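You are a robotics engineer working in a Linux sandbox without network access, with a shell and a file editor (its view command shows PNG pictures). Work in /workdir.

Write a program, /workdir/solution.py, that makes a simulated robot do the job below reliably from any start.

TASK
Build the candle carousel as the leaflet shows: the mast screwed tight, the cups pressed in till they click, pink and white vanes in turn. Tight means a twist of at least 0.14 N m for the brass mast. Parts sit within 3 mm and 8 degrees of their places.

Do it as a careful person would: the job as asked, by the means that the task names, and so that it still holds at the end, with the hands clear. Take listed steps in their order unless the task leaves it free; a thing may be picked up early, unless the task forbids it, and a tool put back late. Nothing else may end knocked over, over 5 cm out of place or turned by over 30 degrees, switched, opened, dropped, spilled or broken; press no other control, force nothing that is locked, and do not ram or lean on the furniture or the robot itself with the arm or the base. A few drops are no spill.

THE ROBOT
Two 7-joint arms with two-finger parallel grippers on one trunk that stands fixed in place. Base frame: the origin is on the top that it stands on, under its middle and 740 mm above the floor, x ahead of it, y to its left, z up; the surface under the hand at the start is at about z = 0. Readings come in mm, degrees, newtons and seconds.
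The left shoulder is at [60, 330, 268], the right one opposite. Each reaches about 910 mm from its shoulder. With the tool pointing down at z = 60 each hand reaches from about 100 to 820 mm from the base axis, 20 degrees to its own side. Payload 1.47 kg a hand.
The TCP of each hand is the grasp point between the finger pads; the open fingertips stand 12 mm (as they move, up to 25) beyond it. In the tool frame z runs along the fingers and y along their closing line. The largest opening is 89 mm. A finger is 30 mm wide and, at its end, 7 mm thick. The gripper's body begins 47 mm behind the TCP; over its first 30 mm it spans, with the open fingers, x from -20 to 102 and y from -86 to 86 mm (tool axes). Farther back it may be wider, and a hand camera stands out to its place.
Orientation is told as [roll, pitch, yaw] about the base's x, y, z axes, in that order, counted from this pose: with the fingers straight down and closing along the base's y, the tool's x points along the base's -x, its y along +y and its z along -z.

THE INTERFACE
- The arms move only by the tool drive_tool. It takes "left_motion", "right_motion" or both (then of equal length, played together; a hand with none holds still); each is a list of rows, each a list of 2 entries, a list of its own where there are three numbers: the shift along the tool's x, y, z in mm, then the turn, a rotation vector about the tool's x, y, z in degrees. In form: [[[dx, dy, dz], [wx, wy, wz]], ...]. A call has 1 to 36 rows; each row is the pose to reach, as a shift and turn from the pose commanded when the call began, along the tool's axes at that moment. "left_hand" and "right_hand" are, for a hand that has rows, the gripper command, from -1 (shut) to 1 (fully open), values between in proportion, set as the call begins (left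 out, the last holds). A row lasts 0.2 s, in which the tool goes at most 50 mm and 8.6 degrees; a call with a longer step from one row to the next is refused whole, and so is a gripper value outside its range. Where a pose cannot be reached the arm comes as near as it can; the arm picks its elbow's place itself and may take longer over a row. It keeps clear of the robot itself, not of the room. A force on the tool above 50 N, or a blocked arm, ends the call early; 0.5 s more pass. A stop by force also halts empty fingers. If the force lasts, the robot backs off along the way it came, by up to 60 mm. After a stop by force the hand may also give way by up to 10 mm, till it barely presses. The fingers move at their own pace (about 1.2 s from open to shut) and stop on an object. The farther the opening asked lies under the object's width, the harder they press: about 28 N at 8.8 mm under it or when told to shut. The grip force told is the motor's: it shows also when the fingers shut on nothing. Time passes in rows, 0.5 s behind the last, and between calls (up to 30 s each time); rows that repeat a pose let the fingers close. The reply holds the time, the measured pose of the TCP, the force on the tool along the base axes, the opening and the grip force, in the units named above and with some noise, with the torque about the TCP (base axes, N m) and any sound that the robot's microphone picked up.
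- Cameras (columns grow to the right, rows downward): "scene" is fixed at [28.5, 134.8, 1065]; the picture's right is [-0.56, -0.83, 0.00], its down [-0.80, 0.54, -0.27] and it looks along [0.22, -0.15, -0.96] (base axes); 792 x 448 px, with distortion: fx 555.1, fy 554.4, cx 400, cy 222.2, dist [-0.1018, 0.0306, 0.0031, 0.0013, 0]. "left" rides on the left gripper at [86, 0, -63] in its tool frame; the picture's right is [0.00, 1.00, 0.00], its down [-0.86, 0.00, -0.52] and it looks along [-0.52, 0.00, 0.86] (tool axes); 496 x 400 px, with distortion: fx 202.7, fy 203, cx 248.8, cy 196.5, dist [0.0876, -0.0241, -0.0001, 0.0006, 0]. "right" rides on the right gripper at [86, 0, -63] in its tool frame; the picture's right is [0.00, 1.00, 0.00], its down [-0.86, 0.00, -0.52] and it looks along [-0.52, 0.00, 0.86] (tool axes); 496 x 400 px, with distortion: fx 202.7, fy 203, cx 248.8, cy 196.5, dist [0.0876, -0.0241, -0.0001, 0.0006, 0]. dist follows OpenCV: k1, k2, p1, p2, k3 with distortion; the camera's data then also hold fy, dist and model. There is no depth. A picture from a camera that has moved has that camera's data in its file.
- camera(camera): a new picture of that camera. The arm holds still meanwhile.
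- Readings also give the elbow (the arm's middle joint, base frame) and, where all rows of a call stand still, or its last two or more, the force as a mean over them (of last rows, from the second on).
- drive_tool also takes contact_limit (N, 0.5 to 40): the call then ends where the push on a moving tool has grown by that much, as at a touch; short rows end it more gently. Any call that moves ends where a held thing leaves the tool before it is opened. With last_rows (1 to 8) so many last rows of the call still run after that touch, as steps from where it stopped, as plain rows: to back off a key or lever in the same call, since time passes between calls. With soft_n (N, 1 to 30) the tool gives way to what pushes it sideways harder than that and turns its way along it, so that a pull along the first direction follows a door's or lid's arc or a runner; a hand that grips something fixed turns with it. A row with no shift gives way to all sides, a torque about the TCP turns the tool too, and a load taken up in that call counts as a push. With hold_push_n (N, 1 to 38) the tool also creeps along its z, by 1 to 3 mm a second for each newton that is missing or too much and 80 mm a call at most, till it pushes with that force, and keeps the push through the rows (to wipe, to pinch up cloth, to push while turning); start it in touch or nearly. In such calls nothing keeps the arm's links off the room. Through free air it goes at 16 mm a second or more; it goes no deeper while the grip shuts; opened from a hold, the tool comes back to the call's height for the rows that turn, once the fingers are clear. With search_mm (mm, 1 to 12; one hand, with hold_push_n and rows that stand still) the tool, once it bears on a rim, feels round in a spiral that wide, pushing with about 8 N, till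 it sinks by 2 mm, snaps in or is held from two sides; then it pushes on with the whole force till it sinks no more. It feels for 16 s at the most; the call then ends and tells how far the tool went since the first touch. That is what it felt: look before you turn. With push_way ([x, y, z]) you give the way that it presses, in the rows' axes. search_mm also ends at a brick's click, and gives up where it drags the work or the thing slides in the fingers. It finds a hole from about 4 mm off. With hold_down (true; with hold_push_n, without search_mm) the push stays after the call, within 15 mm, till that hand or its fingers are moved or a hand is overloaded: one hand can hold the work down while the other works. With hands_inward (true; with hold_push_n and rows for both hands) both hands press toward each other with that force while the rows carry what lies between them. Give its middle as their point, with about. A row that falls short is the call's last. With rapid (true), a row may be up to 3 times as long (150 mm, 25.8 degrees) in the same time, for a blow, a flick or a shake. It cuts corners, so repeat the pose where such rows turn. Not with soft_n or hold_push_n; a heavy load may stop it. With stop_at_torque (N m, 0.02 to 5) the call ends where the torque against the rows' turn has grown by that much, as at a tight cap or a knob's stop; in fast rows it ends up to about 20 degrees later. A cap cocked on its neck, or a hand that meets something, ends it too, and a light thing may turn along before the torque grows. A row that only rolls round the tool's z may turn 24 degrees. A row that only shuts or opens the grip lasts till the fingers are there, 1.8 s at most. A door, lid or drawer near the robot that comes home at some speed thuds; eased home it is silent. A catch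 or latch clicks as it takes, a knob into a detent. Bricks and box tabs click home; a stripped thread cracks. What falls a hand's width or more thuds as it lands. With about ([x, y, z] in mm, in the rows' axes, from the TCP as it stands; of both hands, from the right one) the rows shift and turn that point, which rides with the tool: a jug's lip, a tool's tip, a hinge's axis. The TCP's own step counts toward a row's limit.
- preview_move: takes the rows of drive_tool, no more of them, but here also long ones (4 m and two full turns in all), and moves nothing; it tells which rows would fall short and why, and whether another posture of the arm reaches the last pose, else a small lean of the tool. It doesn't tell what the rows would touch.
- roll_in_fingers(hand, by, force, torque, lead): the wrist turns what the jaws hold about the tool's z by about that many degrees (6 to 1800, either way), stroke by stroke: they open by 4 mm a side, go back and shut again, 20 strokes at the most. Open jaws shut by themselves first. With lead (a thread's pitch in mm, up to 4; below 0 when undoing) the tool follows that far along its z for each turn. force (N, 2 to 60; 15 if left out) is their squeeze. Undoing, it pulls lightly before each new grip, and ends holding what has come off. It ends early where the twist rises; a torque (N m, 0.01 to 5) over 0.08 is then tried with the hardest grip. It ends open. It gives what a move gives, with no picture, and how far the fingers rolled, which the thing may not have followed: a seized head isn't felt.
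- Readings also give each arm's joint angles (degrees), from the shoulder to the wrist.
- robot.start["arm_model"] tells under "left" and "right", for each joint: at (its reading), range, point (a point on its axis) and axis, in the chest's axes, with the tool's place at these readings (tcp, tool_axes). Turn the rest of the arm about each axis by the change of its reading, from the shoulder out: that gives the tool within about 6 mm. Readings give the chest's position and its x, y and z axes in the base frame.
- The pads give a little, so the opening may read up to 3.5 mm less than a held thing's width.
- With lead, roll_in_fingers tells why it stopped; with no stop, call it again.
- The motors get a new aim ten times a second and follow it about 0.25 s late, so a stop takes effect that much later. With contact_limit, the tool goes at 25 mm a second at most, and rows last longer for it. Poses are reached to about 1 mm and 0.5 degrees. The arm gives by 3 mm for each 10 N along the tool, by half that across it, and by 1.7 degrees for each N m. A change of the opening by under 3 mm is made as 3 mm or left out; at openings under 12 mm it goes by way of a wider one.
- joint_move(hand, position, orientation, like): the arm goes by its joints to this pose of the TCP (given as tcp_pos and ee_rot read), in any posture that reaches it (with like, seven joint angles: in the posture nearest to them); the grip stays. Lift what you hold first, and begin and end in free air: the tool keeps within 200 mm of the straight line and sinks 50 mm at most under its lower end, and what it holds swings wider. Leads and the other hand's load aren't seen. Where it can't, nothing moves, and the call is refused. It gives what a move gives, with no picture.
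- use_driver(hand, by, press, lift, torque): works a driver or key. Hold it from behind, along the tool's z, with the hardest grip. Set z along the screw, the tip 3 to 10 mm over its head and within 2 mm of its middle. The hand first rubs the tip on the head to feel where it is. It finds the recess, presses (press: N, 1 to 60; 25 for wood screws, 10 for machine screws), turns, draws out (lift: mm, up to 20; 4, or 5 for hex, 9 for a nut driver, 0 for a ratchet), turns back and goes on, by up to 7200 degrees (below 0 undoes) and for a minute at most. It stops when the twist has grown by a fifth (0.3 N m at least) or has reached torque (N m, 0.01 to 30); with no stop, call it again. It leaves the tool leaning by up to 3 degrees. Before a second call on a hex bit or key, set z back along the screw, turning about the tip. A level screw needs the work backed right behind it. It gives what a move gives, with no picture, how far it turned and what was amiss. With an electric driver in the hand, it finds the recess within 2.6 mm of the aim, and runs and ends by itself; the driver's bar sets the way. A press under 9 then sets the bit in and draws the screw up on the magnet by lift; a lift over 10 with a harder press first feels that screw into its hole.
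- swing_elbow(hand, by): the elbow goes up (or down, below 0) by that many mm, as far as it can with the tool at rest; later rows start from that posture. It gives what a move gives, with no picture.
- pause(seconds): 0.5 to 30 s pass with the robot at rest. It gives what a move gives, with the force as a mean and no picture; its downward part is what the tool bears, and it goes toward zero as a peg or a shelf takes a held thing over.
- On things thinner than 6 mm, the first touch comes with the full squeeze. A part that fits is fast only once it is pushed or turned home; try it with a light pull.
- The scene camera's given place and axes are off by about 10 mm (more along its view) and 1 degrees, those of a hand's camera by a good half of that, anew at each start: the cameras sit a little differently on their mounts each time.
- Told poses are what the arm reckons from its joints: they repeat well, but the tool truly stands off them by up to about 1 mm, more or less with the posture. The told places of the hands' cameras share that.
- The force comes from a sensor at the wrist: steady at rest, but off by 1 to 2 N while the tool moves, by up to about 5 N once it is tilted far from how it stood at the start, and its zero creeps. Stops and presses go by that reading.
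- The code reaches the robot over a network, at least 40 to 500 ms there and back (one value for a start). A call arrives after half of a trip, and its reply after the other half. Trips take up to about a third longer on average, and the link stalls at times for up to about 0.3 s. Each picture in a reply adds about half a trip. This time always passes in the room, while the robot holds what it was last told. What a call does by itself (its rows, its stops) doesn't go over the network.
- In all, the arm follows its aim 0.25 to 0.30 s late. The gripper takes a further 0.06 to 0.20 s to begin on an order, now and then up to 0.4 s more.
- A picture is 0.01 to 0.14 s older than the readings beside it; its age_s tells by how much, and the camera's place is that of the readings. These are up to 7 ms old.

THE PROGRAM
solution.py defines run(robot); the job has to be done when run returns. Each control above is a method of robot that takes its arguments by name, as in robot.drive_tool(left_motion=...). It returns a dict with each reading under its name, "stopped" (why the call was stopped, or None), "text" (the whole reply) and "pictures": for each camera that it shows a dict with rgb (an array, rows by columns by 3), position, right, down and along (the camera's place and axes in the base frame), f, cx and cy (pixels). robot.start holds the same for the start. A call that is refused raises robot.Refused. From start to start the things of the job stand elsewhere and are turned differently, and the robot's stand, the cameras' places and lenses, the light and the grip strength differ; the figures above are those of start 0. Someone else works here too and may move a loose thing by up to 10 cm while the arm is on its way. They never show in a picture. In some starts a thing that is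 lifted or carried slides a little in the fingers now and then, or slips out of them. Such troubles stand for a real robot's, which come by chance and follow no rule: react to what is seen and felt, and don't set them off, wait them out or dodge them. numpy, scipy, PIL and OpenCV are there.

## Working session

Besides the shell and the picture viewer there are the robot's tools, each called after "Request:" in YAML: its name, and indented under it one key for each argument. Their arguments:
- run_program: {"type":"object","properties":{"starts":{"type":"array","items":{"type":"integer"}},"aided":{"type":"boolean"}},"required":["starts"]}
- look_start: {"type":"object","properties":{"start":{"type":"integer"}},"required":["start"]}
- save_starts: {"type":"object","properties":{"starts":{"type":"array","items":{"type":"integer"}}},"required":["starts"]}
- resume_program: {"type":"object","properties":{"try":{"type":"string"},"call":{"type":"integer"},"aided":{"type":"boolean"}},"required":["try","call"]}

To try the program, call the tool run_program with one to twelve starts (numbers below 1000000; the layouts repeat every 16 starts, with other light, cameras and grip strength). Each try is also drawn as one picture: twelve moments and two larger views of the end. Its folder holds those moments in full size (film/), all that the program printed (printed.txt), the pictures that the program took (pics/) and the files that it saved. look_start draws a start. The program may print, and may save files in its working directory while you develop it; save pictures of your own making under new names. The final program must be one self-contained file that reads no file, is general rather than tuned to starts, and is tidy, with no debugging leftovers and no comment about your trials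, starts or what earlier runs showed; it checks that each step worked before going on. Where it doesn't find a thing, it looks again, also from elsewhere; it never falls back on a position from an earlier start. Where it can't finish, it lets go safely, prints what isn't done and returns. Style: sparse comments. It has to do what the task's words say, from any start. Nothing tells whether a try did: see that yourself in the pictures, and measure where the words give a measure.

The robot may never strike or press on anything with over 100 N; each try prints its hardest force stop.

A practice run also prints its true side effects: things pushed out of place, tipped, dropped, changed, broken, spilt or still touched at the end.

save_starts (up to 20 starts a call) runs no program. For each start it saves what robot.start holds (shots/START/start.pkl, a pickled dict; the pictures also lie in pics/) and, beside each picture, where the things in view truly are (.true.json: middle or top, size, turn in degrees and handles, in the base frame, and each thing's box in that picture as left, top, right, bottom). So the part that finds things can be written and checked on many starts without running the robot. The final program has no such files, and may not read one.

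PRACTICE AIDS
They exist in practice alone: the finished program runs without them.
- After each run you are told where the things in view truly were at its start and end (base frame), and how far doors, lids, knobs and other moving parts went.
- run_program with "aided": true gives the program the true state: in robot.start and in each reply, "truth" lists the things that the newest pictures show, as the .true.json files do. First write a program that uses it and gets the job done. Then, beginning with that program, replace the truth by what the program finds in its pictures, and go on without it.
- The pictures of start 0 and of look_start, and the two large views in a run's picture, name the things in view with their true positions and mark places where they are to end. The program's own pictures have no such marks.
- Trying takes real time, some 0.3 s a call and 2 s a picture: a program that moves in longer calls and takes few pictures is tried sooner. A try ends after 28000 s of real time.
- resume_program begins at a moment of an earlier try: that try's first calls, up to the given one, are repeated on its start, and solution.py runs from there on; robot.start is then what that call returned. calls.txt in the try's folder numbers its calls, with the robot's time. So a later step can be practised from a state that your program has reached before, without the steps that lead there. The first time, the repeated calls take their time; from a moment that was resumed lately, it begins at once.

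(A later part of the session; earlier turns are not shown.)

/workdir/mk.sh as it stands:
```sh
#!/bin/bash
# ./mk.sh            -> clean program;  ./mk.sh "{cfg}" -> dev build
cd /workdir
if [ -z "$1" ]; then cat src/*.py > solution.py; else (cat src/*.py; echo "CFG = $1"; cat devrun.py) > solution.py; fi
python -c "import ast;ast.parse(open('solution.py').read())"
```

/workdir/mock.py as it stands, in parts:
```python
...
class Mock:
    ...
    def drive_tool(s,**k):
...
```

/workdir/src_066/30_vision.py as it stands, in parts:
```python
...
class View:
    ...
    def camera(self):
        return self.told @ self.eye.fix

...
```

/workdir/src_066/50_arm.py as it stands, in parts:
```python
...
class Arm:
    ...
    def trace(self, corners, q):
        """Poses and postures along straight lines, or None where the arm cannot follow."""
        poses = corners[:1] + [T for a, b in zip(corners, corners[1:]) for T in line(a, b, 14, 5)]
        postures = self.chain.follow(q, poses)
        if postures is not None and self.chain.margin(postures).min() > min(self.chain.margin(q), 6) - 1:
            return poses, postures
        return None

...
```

```bash
cd /workdir && cat src/50_arm.py
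```

```text
# ---------------------------------------------------------------- moving

OPEN = 88.8
STILL = [[0, 0, 0], [0, 0, 0]]
LINK_RADII = (58, 58, 58, 64, 54, 52, 52, 52, 62, 46, 44, 46, 42, 40, 54, 52)
SHYNESS = 65  # how far the robot keeps one arm from the other
HEIGHTS = (0, 140, 200, 270, 340, 400, 470, 540)
Choice = collections.namedtuple("Choice", "cost tool grasp goal arm posture", defaults=(None,) * 4)


class Trouble(Exception):
    """A step did not work out."""


class Refusal(Trouble):
    """The robot did not take an order."""


class Link:
    """The robot, its newest readings, and whether a click has been heard."""

    def __init__(self, robot):
        self.robot, self.now, self.clicked = robot, robot.start, False

    def call(self, name, **options):
        try:
            reply = getattr(self.robot, name)(**options)
        except self.robot.Refused as refusal:
            raise Refusal(f"{name} was refused: {refusal}") from refusal
        if "left_tcp_pos" in reply:
            self.now = reply
        self.clicked |= "snap" in reply.get("text", "")
        return reply


class Arm:
    """One arm: its camera, its load, and its ways round the things in the room."""

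    def __init__(self, link, room, hand):
        self.link, self.room, self.hand = link, room, hand
        self.side = 1 if hand == "left" else -1
        self.chain, self.eye = Chain(link.now, hand), Eye()
        foot = pose(self.chain.shoulder * [1, 1, 0])
        plinth = [ring(66, z, (x, 0), 48) for x in (-28, 17) for z in (0, 65)] + [ring(64, 112)]
        self.column = Solid(Shape([Piece(np.concatenate(plinth)), turned([(62, 110), (82, 180), (82, 330)])]), foot)
        self.girth = Solid(Shape([turned([(84, 0), (84, 95)]), turned([(82, 90), (130, 170), (130, 330)])]), foot)
        self.aim, self.opening, self.partner, self.parked = self.tool, OPEN, None, False
        self.held, self.grasp, self.grip, self.barred = None, None, None, []
        view = View(link.now["pictures"][hand], self.eye, self.tool, self.gap)
        fit([], [view], reaches=(30, 30, 15, 8, 4, 2), eyes=[self.eye])
        self.mount = inv(self.tool) @ view.camera
        self.body = hand_body(self.mount)
        self.cloud = functools.lru_cache(maxsize=None)(self.make_cloud)
        self.berth = pose([330, self.side * 650, 420], tool_down(self.side * 190))
        self.home = self.chain.postures([pose([390, self.side * 230, 420], tool_down(180))])[0][0]
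        self.resting = self.solids(self.berth, OPEN, self.chain.postures([self.berth])[0][0], SHYNESS)

    @property
    def tool(self):
        return tcp_of(self.link.now, self.hand)

    @property
    def posture(self):
        return np.array(self.link.now[self.hand + "_joint angles"], float)

    @property
    def gap(self):
        return self.link.now[self.hand + "_finger_gap"]

    @property
    def push(self):
        """The upward force on the tool."""
        return self.link.now[self.hand + "_wrist_force"][2]

    @property
    def meant(self):
        """The pose last aimed at, unless the tool has left it."""
        distance, angle = apart(self.aim, self.tool)
        return self.aim if distance < 3 and angle < 2 else self.tool

    @property
    def commanded(self):
        """An estimate of the pose from which the robot counts the next rows."""
        return blend(self.meant, self.tool, 0.5)

    def look(self):
        return View(self.link.call("camera", camera=self.hand)["pictures"][self.hand], self.eye, self.tool, self.gap)

    # ---- keeping clear

    def make_cloud(self, gap):
        """Points on the hand, and how much room each needs."""
        parts = [shape.points for shape in fingers(gap) + (self.body,)]
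        return np.concatenate(parts), np.repeat([1.0, 3.0, 5.0], [len(p) for p in parts])

    def joints(self, q):
        """Centres of the balls that stand for the links; the forearm and the elbow bow out to one side."""
        T, places, axes = (a[0] for a in self.chain.forward(q))
        forearm = axes[4] * np.dot(axes[4], places[3] - places[4])
        spine = ([places[0] + s * (places[2] - places[0]) for s in (0.4, 0.7, 1)] + [places[3]]
                 + [places[4] + s * forearm for s in (0.9, 0.67, 0.45, 0.22, 0)] + [apply(T, [0, 0, z]) for z in (-230, -275)])
        bow = [places[4] + s * forearm + self.side * out * axes[5] for s, out in ((0, 64), (0.17, 72), (0.33, 48))]
        return np.array(spine + bow + [p + self.side * 62 * axes[3] for p in (places[3], places[4] + 0.8 * forearm)])

    def hand_solids(self, T, gap):
        return [Solid(shape, T) for shape in fingers(round(gap)) + (self.body,)]

    def solids(self, T, gap, q, extra=0):
        links = [Solid(ball(r + extra), pose(c)) for r, c in zip(LINK_RADII, self.joints(q))]
        return self.hand_solids(T, gap) + [self.girth] + links

    def obstacles(self, skip=(), partner=None):
        other = self.partner
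        things = [t for t in self.room.things if t is not self.held and t not in skip]
        if partner is None:
            partner = other.solids(other.tool, other.gap, other.posture, SHYNESS * other.parked)
        return things + self.room.trunk + partner

    def scenery(self, skip=()):
        """What is in the way once the other arm is parked."""
        return self.obstacles(skip, self.partner.resting)

    def slack(self, solids, T, gap, q=None, laden=False):
        """The least room that the hand, the links and the load have to spare."""
        pts, need = self.cloud(round(gap))
        spare = [self.room.clearance(solids + [self.column], apply(T, pts), 20) - need]
        spare += [np.dot(apart(T, barred), [1, 1.5]) - 10 for barred in self.barred]
        if laden:
            spare.append(self.room.clearance(solids, apply(T @ inv(self.grip), self.held.shape.points), 16))
        if q is not None:
            spare.append(self.link_slack(solids, q))
        return min(s.min() for s in spare)

    def link_slack(self, solids, q):
        return (self.room.clearance(solids, self.joints(q), 88) - LINK_RADII).min()

    def least_slack(self, solids, poses, gap):
        least = math.inf
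        for T in poses:
            least = min(least, self.slack(solids, T, gap))
            if least < -3:
                break
        return least

    def roomy(self, T, gaps):
        """That pose, or the first one over it, where the hand has room at all these openings."""
        solids, poses = self.obstacles(), (shifted(T, h * EZ) for h in (0, 30, 60, 100, 160))
        return next((P for P in poses if all(self.slack(solids, P, gap) > 6 for gap in gaps)), self.berth)

    def passable(self, solids, poses, postures, margin, ends=(0, -1)):
        """Whether a way keeps a fair margin, apart from near these ends."""
        def spare(k):
            return self.slack(solids, poses[k], self.gap, postures[k], self.held is not None)
        steps = np.diff(np.array(poses), axis=0)
        run = np.cumsum(np.append(0, np.linalg.norm(steps[:, :3] * [80, 80, 80, 1], axis=(1, 2))))
        need = np.min([np.full(len(run), margin)] + [spare(k) + 0.05 * np.abs(run - run[k]) for k in ends], 0) - 1.5
        return all(spare(k) > need[k] for k in np.argsort(np.arange(len(poses)) % 4, kind="stable"))

    def reachable(self, choices, solids, *exits):
        """The choices that the arm reaches and can leave again by each exit, the cheapest first."""
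        def crowding(T):
            return 5 * ramp(norm((T[:3, 3] - self.partner.chain.shoulder)[:2]), 300, 130)
        found = [c._replace(cost=c.cost + crowding(c.tool) + self.chain.strain(q)[0], arm=self, posture=q)
                 for c, postures in zip(choices, self.chain.postures([c.tool for c in choices])) for q in postures[:2]]
        for leave in exits:
            if found:
                before = np.array([c.posture for c in found])
                after, ok = self.chain.refine(np.array([leave(c.tool) for c in found]), before, steps=12)
                ok &= (np.abs(after - before).max(1) < 50) & (np.minimum(self.chain.margin(before), self.chain.margin(after)) > 5)
                found = sorted(itertools.compress(found, ok), key=lambda c: c.cost)
        return (c for c in found if self.link_slack(solids, c.posture) > 4)

    # ---- driving

    def act(self, name, **options):
        """Makes a call and checks that the load is still in the fingers."""
        self.parked = False
        reply = self.link.call(name, **options)
        if self.held is not None:
            self.held.T = self.tool @ inv(self.grip)
            if 0.9 < self.gap < 0.6 * self.grasp.width - 0.2:
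                self.grasp = copy.copy(self.grasp).rough(self.gap)
                raise Trouble(f"the {self.held.kind} has slid in the fingers")
            if self.gap < 0.6 * self.grasp.width - 0.2:
                lost, self.held = self.held, None
                self.room.things.remove(lost)
                self.room.stale = True
                raise Trouble(f"the {lost.kind} left the fingers")
        return reply

    def drive(self, rows, gap=None, **options):
        if gap is not None:
            options[self.hand + "_hand"] = float(np.clip(2 * gap / OPEN - 1, -1, 1))
        return self.act("drive_tool", **{self.hand + "_motion": rows}, **options)

    def move(self, goal, step=35, again=True, **options):
        """Goes there in a straight line; tells whether a touch ended the move."""
        poses = line(self.commanded, goal, step, min(7, step))
        for first in range(0, len(poses), 35):
            part, origin = poses[first:first + 35], self.commanded
            rows = [inv(origin) @ T for T in part + part[-1:]]
            self.aim = part[-1]
            stopped = self.drive([[T[:3, 3].tolist(), rotvec(T[:3, :3]).tolist()] for T in rows], **options)["stopped"]
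            if stopped:
                self.aim = self.tool
                if "contact_limit" in options and "as was asked" in stopped:
                    return True
                raise Trouble(f"the {self.hand} arm was stopped: {stopped}")
        if np.dot(apart(self.tool, goal), [1, 1.5]) < 6:
            return False
        if not again or apart(self.tool, goal)[0] > 15:
            self.barred.append(line(self.tool, goal, 8, 5)[0])
            raise Trouble(f"the {self.hand} arm fell short")
        self.aim = self.tool
        return self.move(goal, step, False, **options)

    def shift(self, d, step=35, **options):
        return self.move(shifted(self.meant, d), step, **options)

    def set_gap(self, gap):
        self.opening = gap
        if abs(gap - self.gap) > 2.5:
            self.drive([STILL] * 2, gap)

    def ready(self, gap):
        """Sets the opening of the empty hand, higher up if the fingers would brush something here."""
        if abs(gap - self.gap) > 2.5:
            sweep = [gap] + [g for g in range(0, 89, 11) if min(gap, self.gap) < g < max(gap, self.gap)]
            spot = self.roomy(self.tool, sweep)
            if apart(spot, self.tool)[0] > 3:
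                self.travel(spot)
        self.set_gap(gap)

    def press(self, force, rows=6, **options):
        self.drive([STILL] * rows, hold_push_n=force, push_way=(-self.tool[2, :3]).tolist(), **options)
        self.aim = self.tool

    def ease(self):
        """Takes the push off the tool."""
        for _ in range(3):
            if self.push > 5:
                self.drive([[(0.3 * self.push * self.tool[2, :3]).tolist(), [0, 0, 0]]] * 3)
        self.aim = self.tool

    def swing(self, posture):
        """Goes there by the joints, in short legs that keep to the arc."""
        span = np.abs(posture - self.posture).max()
        self.aim = self.chain.forward(posture)[0][0]
        angles = Rotation.from_matrix(self.aim[:3, :3] @ DOWN).as_euler("xyz", degrees=True)
        if span < 55:
            try:
                self.act("joint_move", hand=self.hand, position=self.aim[:3, 3].tolist(), orientation=angles.tolist(),
                         like=posture.tolist())
                return
            except Refusal:
                if span < 20:
                    raise
        for leg in np.linspace(self.posture, posture, max(int(span / 45) + 2, 3))[1:]:
            self.swing(leg)

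    def trace(self, corners, q):
        """Poses and postures along straight lines, or None where the arm cannot follow."""
        poses = corners[:1] + [T for a, b in zip(corners, corners[1:]) for T in line(a, b, 14, 5)]
        postures = self.chain.follow(q, poses)
        if postures is not None and self.chain.margin(postures).min() > min(self.chain.margin(q), 6) - 1:
            return poses, postures
        return None

    def climb(self, T, height):
        """The corners of a way up from that pose that ends within easy reach."""
        out = (T[:3, 3] - 200 * T[:3, 2] - self.chain.shoulder) * [1, 1, 0]
        pull = (np.clip(norm(out), 230, 560) - norm(out)) * unit(out) * (height > 200)
        if norm(pull) < 10:
            return [T, raised(T, height)]
        return [T, raised(T, min(height, 170)), shifted(raised(T, height), pull)]

    def way_out(self, solids, T, q, height=340, margin=6):
        """Corners and last posture of a free way up, with a step aside if need be."""
        start = bearing([400, self.side * 150, 0] - T[:3, 3])
        asides = [size * heading(start + turn) + lift * EZ
                  for size, lift in ((45, 30), (100, 110)) for turn in (0, 60, -60, 120, -120, 180)]
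        for aside in [np.zeros(3)] + asides:
            corners = [T] + self.climb(shifted(T, aside), height)
            way = self.trace(corners, q)
            if way and self.passable(solids, *way, margin, [0]):
                return corners, way[1][-1]
        return None

    def can_leave(self, T, q):
        return self.way_out(self.scenery(), T, q) is not None

    def leads_on(self, solids, T, q, choice):
        """Whether the links get from there to the chosen pose."""
        way = choice and self.trace([T, choice.tool], q)
        return not choice or way and min(self.link_slack(solids, q) for q in way[1]) > 2

    def travel(self, goal, choice=None, again=True):
        """Goes there through free air (straight, over the top, or else by the joints), ready to go on to the choice."""
        postures = [choice.posture] if choice else self.chain.postures([goal])[0][:1]
        solids, lowest = self.obstacles(), min(self.tool[2, 3], goal[2, 3], 365)
        heights = [h for h in HEIGHTS if not 0 < h < lowest + 15]
        for q, (margin, leeway), height in itertools.product(postures, ((9, 28), (3, 45)), heights):
            rise, fall = self.climb(self.tool, height), self.climb(goal, height)
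            halfway = self.chain.forward((self.posture + q) / 2)[0][0]
            halfway[:3, 3] = (rise[-1] + fall[-1])[:3, 3] / 2
            corners = rise + [halfway] * int(abs(q - self.posture)[6] > 100) + fall[::-1]
            way = self.trace(corners, self.posture)
            spare = min(*self.chain.margin(np.array([self.posture, q])), 24) - 6
            near = way and np.abs(way[1][-1] - q).max() < leeway and self.chain.margin(way[1]).min() > spare
            if near and self.leads_on(solids, goal, way[1][-1], choice) and self.passable(solids, *way, margin):
                return self.glide(corners)
            ups = (self.way_out(solids, self.tool, self.posture, h, margin) for h in (height, 260, 190))
            up = height > 330 and next(filter(None, ups), ([], self.posture))
            down = up and self.way_out(solids, goal, q, height, margin)
            stops = down and self.detour(solids, up[1], down[1], margin)
            if stops:
                self.glide(up[0])
                with contextlib.suppress(Refusal):
                    for stop in stops:
                        self.swing(stop)
                    return self.glide(down[0][::-1])
        if again and abs(self.posture[2]) > 40:
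            self.act("swing_elbow", hand=self.hand, by=150)
            return self.travel(goal, choice, False)
        raise Trouble(f"the {self.hand} arm finds no free way")

    def detour(self, solids, first, last, margin):
        """Postures that lead from the first to the last, by way of open space if need be."""
        ways = [[last]]
        for k in (6, 4):
            before, after = np.append(self.home[:k], first[k:]), np.append(self.home[:k], last[k:])
            ways += [[after, last], [before, last], [before, after, last]]
        for stray in np.random.default_rng(1).normal(size=(12, 7)) * [25, 12, 10, 20, 25, 25, 25]:
            ways.append([np.clip((self.home + last) / 2 + stray, self.chain.low + 10, self.chain.high - 10), last])
        for stops in ways:
            arc = np.concatenate([np.linspace(a, b, 24) for a, b in zip([first] + stops, stops)])
            swept = list(self.chain.forward(arc)[0])
            if all(self.passable(solids, [shifted(T, -sag * EZ) for T in swept], arc, margin) for sag in (0, 40)):
                return stops
        return None

    def glide(self, corners):
        for corner in corners:
            if np.dot(apart(self.tool, corner), [1, 1.5]) > 2.5:
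                self.move(corner, 40 if self.held is None else 30)

    def steer(self, goal, way, steps=2):
        """Comes in along that way in short steps, each of which takes out half of the error; tells of a touch."""
        return any(self.move(shifted(goal, -2.2 * k * way), 12, contact_limit=5) for k in range(steps, -1, -1))

    def withdraw(self, distance, step):
        self.move(backed(self.meant, distance), step)

    def get_clear(self):
        """Draws empty fingers back, or lifts the load, till there is room around them."""
        def spare(d):
            return self.slack(solids, shifted(self.tool, d), self.gap, laden=self.held is not None)
        solids = self.obstacles()
        for _ in range(6):
            now = spare(0 * EZ)
            if now > 11:
                break
            if self.held is None:
                self.set_gap(max(self.gap, self.opening))
            ways = [EZ if self.held else -self.tool[:3, 2], EZ] + [unit(heading(a) + 0.2 * EZ) for a in range(0, 360, 45)]
            way = next((w for w in ways if min(spare(s * w) for s in (10, 20, 30)) > min(now - 3, 0)), ways[0])
            self.shift(30 * way, 5, contact_limit=8)

    def park(self):
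        if not self.parked:
            self.travel(self.berth)
            self.parked = True

    # ---- looking

    def lookouts(self, turn):
        """Tool poses for pictures of this arm's half of the table; each turn gives others."""
        lanes = np.array([630, 420, 210] if self.side > 0 else [-420, -210, 0]) + (0, -90, 70)[turn % 3]
        for x, yaw, ys in ((480, 180, lanes), (250, 70, lanes[::-1])):
            for y in ys:
                R = tool_down(self.side * (yaw + (0, 50, 25)[turn % 3]) + (y - self.side * 330) / 8, 15)
                yield pose([x, y, 360] - R @ self.mount[:3, 3], R)

    def inspect(self, point, count=2, distance=190):
        """Pictures of that place from a few sides."""
        self.partner.park()
        solids, views, taken = self.obstacles(), [], []
        choices = []
        for far, pitch, yaw in itertools.product((0, 55, 130), (0, -22), range(0, 360, 30)):
            T = pose(point, tool_down(yaw, pitch)) @ pose(-self.mount[:3, 3] - (distance + far) * self.mount[:3, 2])
            if self.slack(solids, T, self.gap, laden=self.held is not None) > 10:
                choices.append(Choice(far / 25 - pitch / 11, T))
        choices = list(self.reachable(choices, solids, lambda T: shifted(T, 60 * EZ)))
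        for _ in range(count + 3):
            choices = [c for c in choices if all(apart(c.tool, T)[1] > 55 for T in taken)]
            if choices and len(views) < count:
                choice = min(choices, key=lambda c: c.cost + np.abs(c.posture - self.posture).max() / 60)
                taken.append(choice.tool)
                if self.can_leave(choice.tool, choice.posture):
                    with contextlib.suppress(Trouble):
                        self.travel(choice.tool, choice)
                        views.append(self.look())
        return views
```

```bash
cd /workdir && cat runs/067_start215/pics/294_right.json | head -c 700; echo; ls runs/067_start215/pics/*.png | xargs -n1 basename | sort -n | grep -v scene | awk -F_ '{printf "%s ", $1}' | cut -c1-900; echo; grep camera runs/067_start215/calls.txt | awk '{printf "%s ", $1}' | cut -c1-900; echo; ls runs/067_start215/pics/*.png | wc -l; grep -c camera runs/067_start215/calls.txt
```

```text
{"position": [197.2, 149.4, 130.6], "right": [0.9697, 0.1767, -0.1684], "down": [0.2432, -0.6391, 0.7296], "along": [0.0213, -0.7486, -0.6628], "f": 202.7, "cx": 248.8, "cy": 196.5, "fy": 203.0, "dist": [0.0876, -0.0241, -0.0001, 0.0006, 0], "model": "radial", "age_s": 0.035}
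000 000 011 014 016 020 026 029 034 039 041 045 048 054 064 073 080 084 086 095 104 108 110 133 135 146 160 162 172 174 181 189 191 193 209 211 214 218 224 234 236 239 245 250 252 260 262 266 272 277 282 288 291 294 308 311 315 322 326 328 335 337 339 342 344 349 356 358 361 376 378 380 383 388 390 396 398 400 403 405 409 417 424 430 435 437 441 447 452 454 460 463 467 473 478 482 489 491 495 503 511 519 520 529 532 534 552 554 558 566 569 571 591 597 606 614 616 618 636 638 641 650 655 657 683 685 689 697 700 702 716 718 721 723 726 735 739 741 755 757 763 765 768 776 779 781 795 797 800 802 806 814 818 820 837 839 842 844 847 855 859 861 873 876 887 889 892 900 903 909 910 919 929 931 944 946 955 959 967 975 980 987 988 997 1000 1004 1005 1014 1019 1021 1037 1039 1046 1048 1054 1062 1070 1076 1077 1087 1099 1101 1114 1116 1124 1126 1130 1138 1148 1156 1157 1166 1176 1178 1187 1200 1202

9 11 13 16 21 23 27 31 33 36 38 43 50 57 63 65 67 74 82 85 87 107 109 119 131 133 142 144 150 158 160 162 176 178 181 185 190 200 202 204 210 215 217 224 226 230 236 241 245 251 253 256 270 272 276 283 287 289 295 297 299 302 304 309 315 317 320 334 336 338 341 346 348 353 355 357 360 362 366 373 380 386 390 392 396 402 407 409 415 417 421 427 432 436 442 444 448 456 464 471 472 481 484 486 503 505 509 517 520 522 541 547 556 564 566 568 585 587 590 598 603 605 631 633 636 644 647 649 663 665 668 670 673 681 685 687 701 703 709 711 714 722 724 726 740 742 745 747 751 759 763 765 781 783 786 788 791 799 803 805 817 819 830 832 835 843 846 852 853 862 871 873 886 888 897 901 909 917 921 928 929 938 941 945 946 955 960 962 977 979 986 988 994 1002 1010 1016 1017 1026 1038 1040 1053 1055 1063 1065 1069 1077 1086 1094 1095 1104 1114 1116 1125 1138 1140 1147 1149 1155 1163 1166 1173 1174 1183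 

247
244
```

```bash
cd /workdir && sed -n '188,200p;254,270p;318,334p' runs/067_start215/calls.txt | tr '\n' ';'; cat > solution.py <<'E'
import numpy as np
def run(robot):
    r = robot.start
    def show(r):
        for h in ('left', 'right'):
            print(h, r[h + '_tcp_pos'], r[h + '_ee_rot'], r[h + '_wrist_force'], r[h + '_finger_gap'], r[h + '_grasp_force'])
    show(r)
    h = min(('left', 'right'), key=lambda h: r[h + '_tcp_pos'][2])
    p = robot.camera(camera=h)
    print([t for t in p.get('truth', []) if 'cup' in t['name']])
    r = robot.drive_tool(**{h + '_motion': [[[0, 0, 0], [0, 0, 0]]] * 3, h + '_hand': -1})
    show(r); print(r['text'][-300:])
    p = robot.camera(camera=h)
    print([t for t in p.get('truth', []) if 'cup' in t['name']])
    r = robot.drive_tool(**{h + '_motion': [[[0, 0, 0], [0, 0, 0]]] * 3})
    show(r)
    r = robot.drive_tool(**{h + '_motion': [[[0, 0, -5 * k], [0, 0, 0]] for k in range(1, 6)]})
    show(r)
    p = robot.camera(camera=h)
    print([t for t in p.get('truth', []) if 'cup' in t['name']])
E
```

```text
188 468.8 s drive_tool;189 470.2 s drive_tool;190 470.4 s camera;191 472.5 s drive_tool;192 473.6 s drive_tool;193 474.7 s drive_tool;194 477.1 s drive_tool;195 479.0 s drive_tool;196 480.8 s drive_tool;197 482.9 s drive_tool;198 484.8 s drive_tool;199 489.3 s drive_tool;200 489.5 s camera;254 583.5 s drive_tool;255 585.3 s drive_tool;256 585.5 s camera;257 587.7 s drive_tool;258 588.8 s drive_tool;259 589.9 s drive_tool;260 592.2 s drive_tool;261 594.4 s drive_tool;262 595.9 s drive_tool;263 598.1 s drive_tool;264 601.1 s drive_tool;265 602.9 s joint_move;266 604.4 s joint_move;267 605.8 s joint_move;268 607.6 s joint_move;269 610.4 s drive_tool;270 610.6 s camera;318 703.0 s drive_tool;319 708.4 s drive_tool;320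 708.6 s camera;321 710.7 s drive_tool;322 711.8 s drive_tool;323 713.0 s drive_tool;324 715.3 s drive_tool;325 717.2 s drive_tool;326 719.4 s drive_tool;327 722.3 s drive_tool;328 724.4 s drive_tool;329 727.2 s drive_tool;330 729.0 s joint_move;331 730.9 s joint_move;332 732.8 s joint_move;333 734.1 s drive_tool;334 734.3 s camera;
```

Request:
resume_program:
  try: "067_start215"
  call: 260
  aided: true

```text
start 215: the program ran to its end; ended at 598 s after 6 calls; force stops 0; side effects: none; picture: runs/068_start215/film.png
truly, at the start (base frame, mm): carousel base middle [348.0, -89.0, 17.0], turned -85.0 degrees; toadstool deck middle [451.0, 224.0, 28.0], turned -84.0 degrees; red chime candle middle [347.0, 235.0, 39.0], turned -84.0 degrees; red chime candle middle [352.0, 195.0, 39.0], turned -84.0 degrees; red chime candle middle [356.0, 156.0, 39.0], turned -84.0 degrees; red chime candle middle [360.0, 116.0, 39.0], turned -84.0 degrees; rotor hub middle [206.0, -267.0, 46.0], turned -51.0 degrees; pink vane middle [500.0, -150.0, 8.0], turned 6.0 degrees; white vane middle [510.0, 5.0, 8.0], turned 52.0 degrees; pink vane middle [537.0, -338.0, 8.0], turned -145.0 degrees; white vane middle [205.0, -418.0, 21.0], turned -58.0 degrees; pink vane middle [350.0, -451.0, 17.0], turned 74.0 degrees; white vane middle [380.0, -290.0, 24.0], turned -9.0 degrees; brass mast middle [466.0, 137.0, 92.0], turned -84.0 degrees; brass candle cup middle [105.0, 158.0, 13.0], turned -154.0 degrees; brass candle cup middle [95.0, 72.0, 13.0], turned 86.0 degrees
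truly, at the end (base frame, mm): carousel base middle [344.0, -85.0, 17.0], turned -117.0 degrees; toadstool deck middle [345.0, -84.0, 68.0], turned -132.0 degrees; red chime candle middle [347.0, 235.0, 39.0], turned -84.0 degrees; red chime candle middle [352.0, 195.0, 39.0], turned -84.0 degrees; red chime candle middle [356.0, 156.0, 39.0], turned -84.0 degrees; red chime candle middle [360.0, 116.0, 39.0], turned -84.0 degrees; rotor hub middle [206.0, -267.0, 46.0], turned -51.0 degrees; pink vane middle [500.0, -150.0, 8.0], turned 6.0 degrees; white vane middle [510.0, 5.0, 8.0], turned 52.0 degrees; pink vane middle [537.0, -338.0, 8.0], turned -145.0 degrees; white vane middle [205.0, -418.0, 21.0], turned -58.0 degrees; pink vane middle [350.0, -451.0, 17.0], turned 74.0 degrees; white vane middle [380.0, -290.0, 24.0], turned -9.0 degrees; brass mast middle [344.0, -85.0, 102.0], turned 112.0 degrees; brass candle cup middle [105.0, 158.0, 13.0], turned -154.0 degrees; brass candle cup middle [95.0, 72.0, 13.0], turned 86.0 degrees
left [329.7, 649.8, 419.8] [0.0, 0.0, -170.1] [0.0, -0.2, 0.1] 88.3 0.1
right [203.1, 30.4, 37.8] [-10.1, -16.4, -77.3] [0.3, 0.4, 0.8] 20.1 0.1
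[{'name': 'brass candle cup', 'centre': [105.0, 158.0, 13.0], 'size': [30.0, 30.0, 26.0], 'yaw': -154.0, 'tilt': 0, 'foot_top_z': [0.0, 26.0]}, {'name': 'brass candle cup', 'centre': [95.0, 72.0, 13.0], 'size': [30.0, 30.0, 26.0], 'yaw': 86.0, 'tilt': 0, 'foot_top_z': [0.0, 26.0]}]
left [329.7, 649.8, 419.8] [0.0, 0.1, -170.1] [0.2, 0.0, 0.4] 88.3 0.1
right [203.6, 32.2, 41.2] [-10.1, -16.4, -77.1] [-0.2, 1.2, 7.3] 0.0 21.6
er_gap: 0.0
right_grasp_force: 21.6
right_joint angles: [68.9, 17.1, -0.2, 127.3, -0.8, 54.7, -32.2]
right_elbow: [109.1, -203.0, 532.9]
right joints allow a turn about the tool's z of: [240.0, -150.0]
chest position: [-0.0, 0.1, 267.9]
chest axes: [[1.0, 0.0, 0.0], [0.0, 1.0, 0.0], [0.0, 0.0, 1.0]]
[{'name': 'brass candle cup', 'centre': [105.0, 158.0, 13.0], 'size': [30.0, 30.0, 26.0], 'yaw': -154.0, 'tilt': 0, 'foot_top_z': [0.0, 26.0]}, {'name': 'brass candle cup', 'centre': [95.0, 72.0, 13.0], 'size': [30.0, 30.0, 26.0], 'yaw': 86.0, 'tilt': 0, 'foot_top_z': [0.0, 26.0]}]
left [329.7, 649.8, 419.8] [0.0, 0.0, -170.1] [0.0, -0.1, 0.1] 88.3 0.1
right [203.7, 32.0, 41.1] [-10.1, -16.4, -77.1] [-0.2, 0.9, 7.3] 0.0 22.0
left [329.7, 649.8, 419.8] [0.0, 0.0, -170.1] [0.0, -0.3, 0.2] 88.3 0.0
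right [204.9, 34.6, 50.7] [-10.1, -16.4, -77.1] [0.3, 0.0, 0.3] 0.0 22.4
[{'name': 'brass candle cup', 'centre': [105.0, 158.0, 13.0], 'size': [30.0, 30.0, 26.0], 'yaw': -154.0, 'tilt': 0, 'foot_top_z': [0.0, 26.0]}, {'name': 'brass candle cup', 'centre': [95.0, 72.0, 13.0], 'size': [30.0, 30.0, 26.0], 'yaw': 86.0, 'tilt': 0, 'foot_top_z': [0.0, 26.0]}]
```

```bash
cd /workdir && ./mk.sh && python - <<'E'
import cv2,glob,json,numpy as np
fs=sorted(glob.glob('runs/068_start215/pics/*right.png'))
print(fs)
t=[]
for f in fs:
    c=cv2.resize(cv2.imread(f)[180:300,188:308],(480,480),interpolation=cv2.INTER_CUBIC); cv2.putText(c,f.split('/')[-1][:-4],(4,18),0,0.6,(0,255,255),2); t.append(c)
cv2.imwrite('v/a.png',np.hstack(t[-3:]))
E
sed -n 1,175p src/20_shapes.py
```

```text
['runs/068_start215/pics/300_right.png', 'runs/068_start215/pics/302_right.png', 'runs/068_start215/pics/305_right.png']


# ---------------------------------------------------------------- shapes

class Piece:
    """A convex solid of one colour."""

    def __init__(self, vertices, colour=None):
        self.vertices, self.colour = np.asarray(vertices, float), colour
        self.hull = ConvexHull(self.vertices)
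        self.planes = np.unique(self.hull.equations.round(4), axis=0)
        self.low, self.high = self.vertices.min(0), self.vertices.max(0)

    def distance(self, pts):
        return (pts @ self.planes[:, :3].T + self.planes[:, 3]).max(1)

    def surface(self, spacing):
        pts = []
        for a, b, c in self.vertices[self.hull.simplices]:
            n = int(max(norm(a - b), norm(b - c), norm(c - a)) / spacing * 1.5) + 1
            u, v = np.nonzero(np.add.outer(np.arange(n + 1), np.arange(n + 1)) <= n)
            pts.append(a + np.outer(u / n, b - a) + np.outer(v / n, c - a))
        pts = np.concatenate([self.vertices] + pts)
        return pts[np.unique(np.floor(pts / spacing), axis=0, return_index=True)[1]]


class Shape:
    """Convex pieces, and flat dark marks (holes, slots) on faces that look along +z."""

    def __init__(self, pieces, marks=(), period=360, spacing=4.0):
        self.pieces, self.marks, self.period, self.spacing = pieces, marks, period, spacing
        corners = np.concatenate([p.vertices for p in pieces])
        self.low, self.high = corners.min(0), corners.max(0)
        self.centre = (self.low + self.high) / 2
        self.radius = np.linalg.norm(corners - self.centre, axis=1).max()
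        self.flat = min(self.high[:2] - self.low[:2]) > 150
        self.colours = sorted({p.colour for p in pieces if p.colour})

    def points(self):
        return np.concatenate([p.surface(self.spacing) for p in self.pieces])

    def probes(self):
        """A few evenly spread points of each colour."""
        found = {}
        for colour in self.colours:
            pts = np.concatenate([p.surface(self.radius / 14) for p in self.pieces if p.colour == colour])
            picked, gaps = [], np.linalg.norm(pts - self.centre, axis=1)
            for _ in range(48 // len(self.colours)):
                picked.append(pts[gaps.argmax()])
                gaps = np.minimum(gaps, np.linalg.norm(pts - picked[-1], axis=1))
            found[colour] = np.array(picked)
        return found

    def distance(self, pts, reach=20.0):
        out = np.full(len(pts), reach, float)
        for p in self.pieces:
            near = np.flatnonzero(((pts > p.low - reach) & (pts < p.high + reach)).all(1))
            out[near] = np.minimum(out[near], p.distance(pts[near]))
        return out


class Solid:
    """A shape at a pose."""

    def __init__(self, shape, T):
        self.shape, self.T = shape, T

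    @property
    def centre(self):
        return apply(self.T, self.shape.centre)

    def distance(self, pts, reach=20.0):
        return self.shape.distance(apply(inv(self.T), pts), reach)


def box(x, y, z, colour=None):
    return Piece(list(itertools.product(x, y, z)), colour)


def ring(r, z, at=(0, 0), sides=24):
    a = np.arange(sides) * 2 * math.pi / sides
    return np.column_stack([at[0] + r * np.cos(a), at[1] + r * np.sin(a), np.full(sides, float(z))])


def turned(profile, colour=None, at=(0, 0), sides=24):
    return Piece(np.concatenate([ring(r, z, at, sides) for r, z in profile]), colour)


@functools.lru_cache(maxsize=None)
def ball(radius):
    return Shape([turned([(radius * math.cos(a), radius * math.sin(a)) for a in (-1.3, -0.65, 0, 0.65, 1.3)], sides=10)])


def slab(length, width, height, corner, colour):
    outline = [(sx * (length / 2 - corner + corner * math.cos(a)), sy * (width / 2 - corner + corner * math.sin(a)))
               for sx in (-1, 1) for sy in (-1, 1) for a in (0, 0.52, 1.05, 1.57)]
    return Piece([(x, y, z) for x, y in outline for z in (0, height)], colour)


TRAY_TOP, RAIL_TOP, BASE_TOP, HOLE_RADIUS, BOSS_TOP, MAST_TOP = 12.0, 28.0, 22.0, 58.0, 30.0, 160.0
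CUP_STEM, CUP_FLOOR, CUP_TOP = 9.0, 12.5, 26.0
HUB_BORE, HUB_FACE, SLOT_RADIUS, PEG_LENGTH = 24.0, 42.0, 30.0, 14.0
BLADE = pose([0, 0, 14.0], rot(EX, 30))
BLADE_EDGE = [(6, 3.8), (44, 16.0), (51, 15.9), (57, 15.2), (62, 12.4), (65.7, 6.0)]


def vane(colour):
    """Origin under the block, the peg toward -z and the blade toward +x."""
    blade = apply(BLADE, [(u, s * v, w) for u, v in BLADE_EDGE for s in (-1, 1) for w in (-1, 1)])
    block, peg = ([(s * x, t * y, z) for x, y, z in sections for s in (-1, 1) for t in (-1, 1)] for sections in (
        ((5, 5, 0), (6, 6, 1.1), (6, 6, 22)), ((3.2, 1.5, -PEG_LENGTH), (4, 1.95, 0.8 - PEG_LENGTH), (4, 1.95, 0))))
    return Shape([Piece(part, colour) for part in (block, peg, blade)], spacing=3)


def pads():
    """The fully open fingers as the hand's own camera sees them."""
    faces = [(14.1, 44.4, 10.2), (15, 47.8, 12.3), (15, 52.3, 12.3)]
    corners = [(s * u, y, z) for x, y, tip in faces for u, z in ((x, -40), (x, tip - 2), (x - 2, tip)) for s in (-1, 1)]
    return Shape([Piece(np.array(corners) * [1, s, 1], "black") for s in (-1, 1)])


SLOT = np.array([(SLOT_RADIUS + x, y, HUB_FACE) for x, y in ((-4.8, -2.8), (4.8, -2.8), (4.8, 2.8), (-4.8, 2.8))])
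SHAPES = {
    "base": Shape([turned([(79.5, 2), (79.5, 20.3), (78, BASE_TOP)], "wood", sides=72),
                   turned([(3, BASE_TOP), (3, 33)], sides=8)],
                  [ring(5.35, BASE_TOP, HOLE_RADIUS * heading(a)) for a in (0, 90, 180, 270)], 90, 12),
    "mast": Shape([turned([(12, 0), (12, BOSS_TOP)], "brass"), turned([(4, BOSS_TOP), (4, 128)], "brass", sides=16),
                   turned([(3.5, 128), (3, MAST_TOP - 4), (0.5, MAST_TOP)], sides=12)], period=0),
    "deck": Shape([turned([(28.7, 0), (28.7, 12)], "green", sides=48)]
                  + [turned([(7.2, 25), (6.1, 29), (3.2, 32.3)], "red", 19.1 * heading(a), 16) for a in (0, 120, 240)],
                  [ring(4.35, 12)], 120),
    "cup": Shape([turned([(4.7, 0), (4.7, 10.5)], "brass", sides=16),
                  turned([(8, 10.5), (14.6, 11.5), (14.6, 12.5)], "brass", sides=32),
                  turned([(9.7, 12.5), (9.7, CUP_TOP)], "gilt")], [ring(7.95, CUP_TOP)], 0, 3),
    "candle": Shape([turned([(6.5, 0), (6.5, 65), (2, 73)], "red"), turned([(1, 73), (1, 81)], sides=4)], period=0),
    "hub": Shape([turned([(39.8, 25.5), (39.8, HUB_FACE)], "wood", sides=60), turned([(8, 0), (8, 25.5)]),
                  turned([(8, HUB_FACE), (8, 61), (6.5, 65), (3, 67.5)], "wood")],
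                 [SLOT @ rot(EZ, a).T for a in range(0, 360, 60)], 60, 5),
    "pink vane": vane("pink"),
    "white vane": vane("white"),
    "held white vane": vane("pale"),
    "candle tray": Shape([slab(255.4, 183, TRAY_TOP, 8, "walnut")], period=180, spacing=20),
    "vane tray": Shape([slab(271.3, 211.4, TRAY_TOP, 8, "walnut"), turned([(13.5, 12), (13.5, 34.5)], "wood", (-87.5, 0), 12)]
                       + [box((-13.7, 122), (y - 8.5, y + 8.5), (TRAY_TOP, RAIL_TOP), "wood") for y in (90.3, -16.4)],
                       spacing=20),
    "pads": pads(),
}


def rotor_shape(vanes):
    """The hub with these vanes in it."""
    hub = SHAPES["hub"]
    pieces = [Piece(apply(v.seat, p.vertices), p.colour) for v in vanes for p in v.shape.pieces[::2]]
    slots = [m for m in hub.marks if all(norm(m.mean(0) - v.seat[:3, 3]) > 5 for v in vanes)]
    shape = Shape(hub.pieces + pieces, slots, 360 if vanes else hub.period)
    shape.centre = hub.centre
    return shape


def finger_swing(gap):
    return math.asin((gap / 2 - 8.9) / 55)


def finger_tip(gap):
    """How far the fingertips stand beyond the TCP."""
    return 55 * math.cos(finger_swing(gap)) - 30


@functools.lru_cache(maxsize=None)
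def fingers(gap):
    inner, tip, swing = gap / 2, finger_tip(gap), finger_swing(gap)
    bulge = [(35 + r * math.sin(swing + a), -91 + r * math.cos(swing + a)) for r, a in ((61, 0.25), (55, 0.52), (28, 0.9))]
    pieces, links = [], []
```

View /workdir/v/a.png

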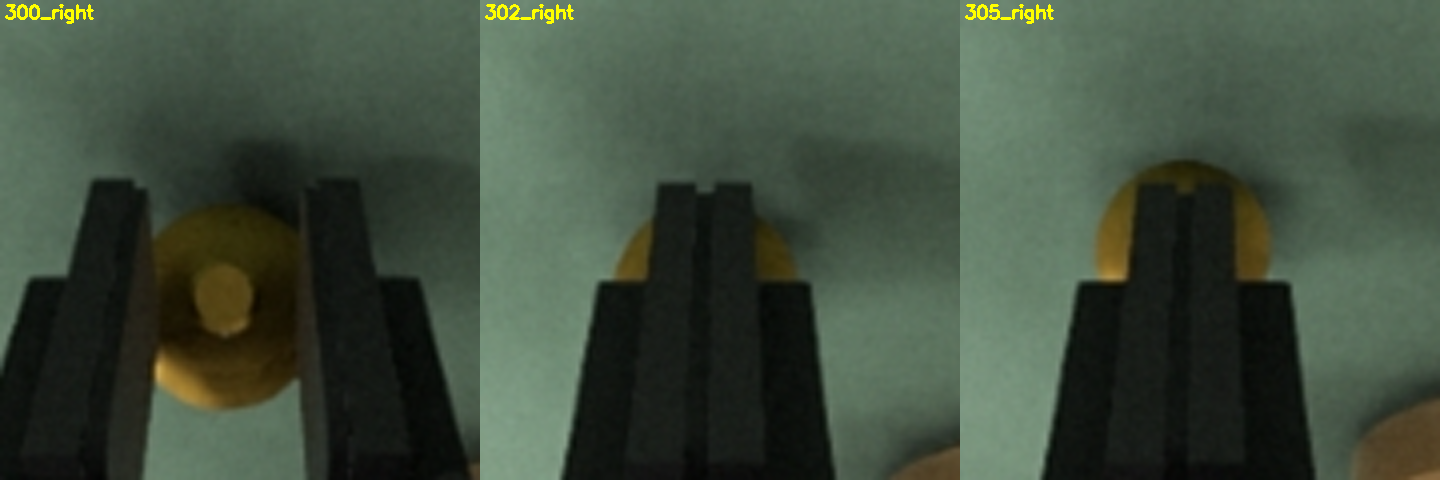

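```bash
cd /workdir && grep -h -A14 ">> take cup.*w9.4" runs/0[3-6]*/trace.txt 2>/dev/null | grep -c ">> take cup" ; python - <<'E'
import glob,re
for f in sorted(glob.glob('runs/*/trace.txt')):
    L=open(f).read().split('\n')
    for i,l in enumerate(L):
        if l.startswith('>> take cup') and (' t0 ' not in l or 'w9.4' in l) and int(re.search(r' t(\d+) ',l).group(1))>15:
            res='ok'
            for m in L[i+1:i+40]:
                if m.startswith('!!'): res=m; break
                if m.startswith('>> ') : break
            print(f[5:-10], re.search(r' t(\d+) ',l).group(1), re.search(r'grasp\(.*?\) tilt\d+',l).group(0), res)
E
./mk.sh "{'until':'cup'}"
```

```text
8
033_start1 44 grasp(w19.4 z[-0.4  0.1 -0.9] y[-0.3 -1.   0. ]) tilt23 ok
039_start3 179 grasp(w9.4 z[ 0. -0.  1.] y[ 0.  1. -0.]) tilt1 ok
042_start11 49 grasp(w19.4 z[ 0.5  0.5 -0.7] y[-0.7  0.7  0. ]) tilt1 ok
042_start8 46 grasp(w19.4 z[-0.3 -0.3 -0.9] y[ 0.7 -0.7  0. ]) tilt23 ok
045_start12 49 grasp(w19.4 z[-0.2 -0.7 -0.7] y[ 1.  -0.3 -0. ]) tilt13 ok
049_start17 46 grasp(w19.4 z[ 0.2  0.7 -0.7] y[ 1.  -0.3 -0. ]) tilt35 ok
049_start28 49 grasp(w19.4 z[ 0.7 -0.  -0.7] y[0. 1. 0.]) tilt5 ok
049_start45 174 grasp(w9.4 z[ 0. -0.  1.] y[ 0.  1. -0.]) tilt6 !! TROUBLE in take the fingers met something beside the cup
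050_start45 180 grasp(w9.4 z[-0.7  0.4  0.6] y[-0.5 -0.9  0. ]) tilt50 ok
050_start45 180 grasp(w9.4 z[-0. -0.  1.] y[ 0. -1. -0.]) tilt0 !! TROUBLE in take the fingers did not close on the cup
051_start45 47 grasp(w19.4 z[-0.3 -0.3 -0.9] y[ 0.7 -0.7  0. ]) tilt28 ok
051_start45 109 grasp(w9.4 z[-0.7 -0.4  0.6] y[ 0.5 -0.9 -0. ]) tilt22 ok
054_start34 114 grasp(w9.4 z[-0.4 -0.7  0.6] y[ 0.9 -0.5 -0. ]) tilt18 ok
055_start38 48 grasp(w19.4 z[-0.6 -0.4 -0.7] y[ 0.5 -0.9  0. ]) tilt8 ok
055_start38 46 grasp(w19.4 z[-0.4 -0.1 -0.9] y[ 0.3 -1.  -0. ]) tilt22 ok
055_start39 49 grasp(w19.4 z[ 0.7  0.2 -0.7] y[-0.3  1.  -0. ]) tilt5 ok
055_start40 180 grasp(w9.4 z[0. 0. 1.] y[-0.5  0.9  0. ]) tilt0 ok
055_start40 180 grasp(w9.4 z[-0. -0.  1.] y[ 0. -1. -0.]) tilt0 ok
059_start119 48 grasp(w19.4 z[-0.4 -0.6 -0.7] y[ 0.9 -0.5  0. ]) tilt4 ok
```

Request:
run_program:
  starts: [202,203]
  aided: true

```text
start 202: the program ran to its end; ended at 1849 s after 832 calls; force stops 0; side effects: none; picture: runs/069_start202/film.png
truly, at the start (base frame, mm): carousel base middle [354.0, 135.0, 17.0], turned -91.0 degrees; toadstool deck middle [449.0, 402.0, 28.0], turned -88.0 degrees; red chime candle middle [346.0, 420.0, 39.0], turned -88.0 degrees; red chime candle middle [347.0, 380.0, 39.0], turned -88.0 degrees; red chime candle middle [349.0, 340.0, 39.0], turned -88.0 degrees; red chime candle middle [351.0, 300.0, 39.0], turned -88.0 degrees; rotor hub middle [177.0, -45.0, 34.0], turned -172.0 degrees; pink vane middle [481.0, 146.0, 8.0], turned -122.0 degrees; white vane middle [467.0, -43.0, 24.0], turned 172.0 degrees; pink vane middle [510.0, -151.0, 17.0], turned 174.0 degrees; white vane middle [353.0, -56.0, 24.0], turned 76.0 degrees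; pink vane middle [477.0, 59.0, 8.0], turned -136.0 degrees; white vane middle [351.0, -195.0, 16.0], turned -168.0 degrees; brass mast middle [458.0, 314.0, 92.0], turned -88.0 degrees; brass candle cup middle [345.0, 522.0, 13.0], turned -34.0 degrees; brass candle cup middle [146.0, 469.0, 13.0], turned -163.0 degrees
truly, at the end (base frame, mm): carousel base middle [354.0, 135.0, 17.0], turned -91.0 degrees; toadstool deck middle [449.0, 402.0, 28.0], turned -88.0 degrees; red chime candle middle [346.0, 420.0, 39.0], turned -88.0 degrees; red chime candle middle [347.0, 380.0, 39.0], turned -88.0 degrees; red chime candle middle [349.0, 340.0, 39.0], turned -88.0 degrees; red chime candle middle [350.0, 300.0, 39.0], turned -88.0 degrees; rotor hub middle [177.0, -45.0, 34.0], turned -172.0 degrees; pink vane middle [482.0, 150.0, 8.0], turned -125.0 degrees; white vane middle [467.0, -44.0, 24.0], turned 172.0 degrees; pink vane middle [509.0, -152.0, 17.0], turned 174.0 degrees; white vane middle [352.0, -57.0, 24.0], turned 76.0 degrees; pink vane middle [151.0, -135.0, 8.0], turned -180.0 degrees; white vane middle [350.0, -196.0, 16.0], turned -168.0 degrees; brass mast middle [479.0, 81.0, 8.0], turned -81.0 degrees; brass candle cup middle [345.0, 522.0, 13.0], turned -34.0 degrees; brass candle cup middle [146.0, 469.0, 13.0], turned -163.0 degrees
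Setback: the mast is not seen in its place.
Setback: no mast is found where it can be taken.
Setback: no mast is found where it can be taken.
Setback: no mast is found where it can be taken.
Setback: no mast is found where it can be taken.
Setback: no mast is found where it can be taken.
Setback: the fingertips did not touch down by the mast.
Not done: mount a mast, tighten the mast, mount a deck, mount a cup, mount a cup, mount a cup, mount a cup, mount a candle, mount a candle, mount a candle, mount a candle, mount a hub, mount a pink vane, mount a pink vane, mount a pink vane, mount a white vane, mount a white vane, mount a white vane, look the carousel over.
calls 832 pics 180 cpu 397 left 19

start 203: the program ran to its end; ended at 659 s after 301 calls; force stops 0; side effects: none; picture: runs/069_start203/film.png
truly, at the start (base frame, mm): carousel base middle [331.0, -81.0, 17.0], turned -94.0 degrees; toadstool deck middle [453.0, 181.0, 28.0], turned -86.0 degrees; red chime candle middle [350.0, 197.0, 39.0], turned -86.0 degrees; red chime candle middle [352.0, 157.0, 39.0], turned -86.0 degrees; red chime candle middle [355.0, 117.0, 39.0], turned -86.0 degrees; red chime candle middle [357.0, 77.0, 39.0], turned -86.0 degrees; rotor hub middle [292.0, -313.0, 46.0], turned 74.0 degrees; pink vane middle [514.0, -350.0, 17.0], turned -177.0 degrees; white vane middle [485.0, -135.0, 8.0], turned 17.0 degrees; pink vane middle [424.0, -337.0, 31.0], turned -90.0 degrees; white vane middle [496.0, -240.0, 15.0], turned 167.0 degrees; pink vane middle [302.0, -410.0, 16.0], turned -98.0 degrees; white vane middle [208.0, -292.0, 8.0], turned 60.0 degrees; brass mast middle [464.0, 94.0, 92.0], turned -86.0 degrees; brass candle cup middle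 [203.0, 168.0, 13.0], turned 102.0 degrees; brass candle cup middle [204.0, 74.0, 13.0], turned 79.0 degrees
truly, at the end (base frame, mm): carousel base middle [330.0, -81.0, 17.0], turned -99.0 degrees; toadstool deck middle [330.0, -80.0, 68.0], turned 7.0 degrees; red chime candle middle [350.0, 197.0, 39.0], turned -86.0 degrees; red chime candle middle [352.0, 157.0, 39.0], turned -86.0 degrees; red chime candle middle [355.0, 117.0, 39.0], turned -86.0 degrees; red chime candle middle [357.0, 77.0, 39.0], turned -86.0 degrees; rotor hub middle [292.0, -313.0, 46.0], turned 74.0 degrees; pink vane middle [514.0, -350.0, 17.0], turned -177.0 degrees; white vane middle [344.0, 311.0, 8.0], turned 135.0 degrees; pink vane middle [424.0, -337.0, 31.0], turned -90.0 degrees; white vane middle [496.0, -240.0, 15.0], turned 167.0 degrees; pink vane middle [302.0, -410.0, 16.0], turned -98.0 degrees; white vane middle [208.0, -292.0, 8.0], turned 60.0 degrees; brass mast middle [330.0, -81.0, 102.0], turned -128.0 degrees; brass candle cup middle [203.0, 168.0, 13.0], turned 102.0 degrees; brass candle cup middle [204.0, 74.0, 13.0], turned 79.0 degrees
Setback: the deck has been moved.
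calls 301 pics 65 cpu 111 left 16
```

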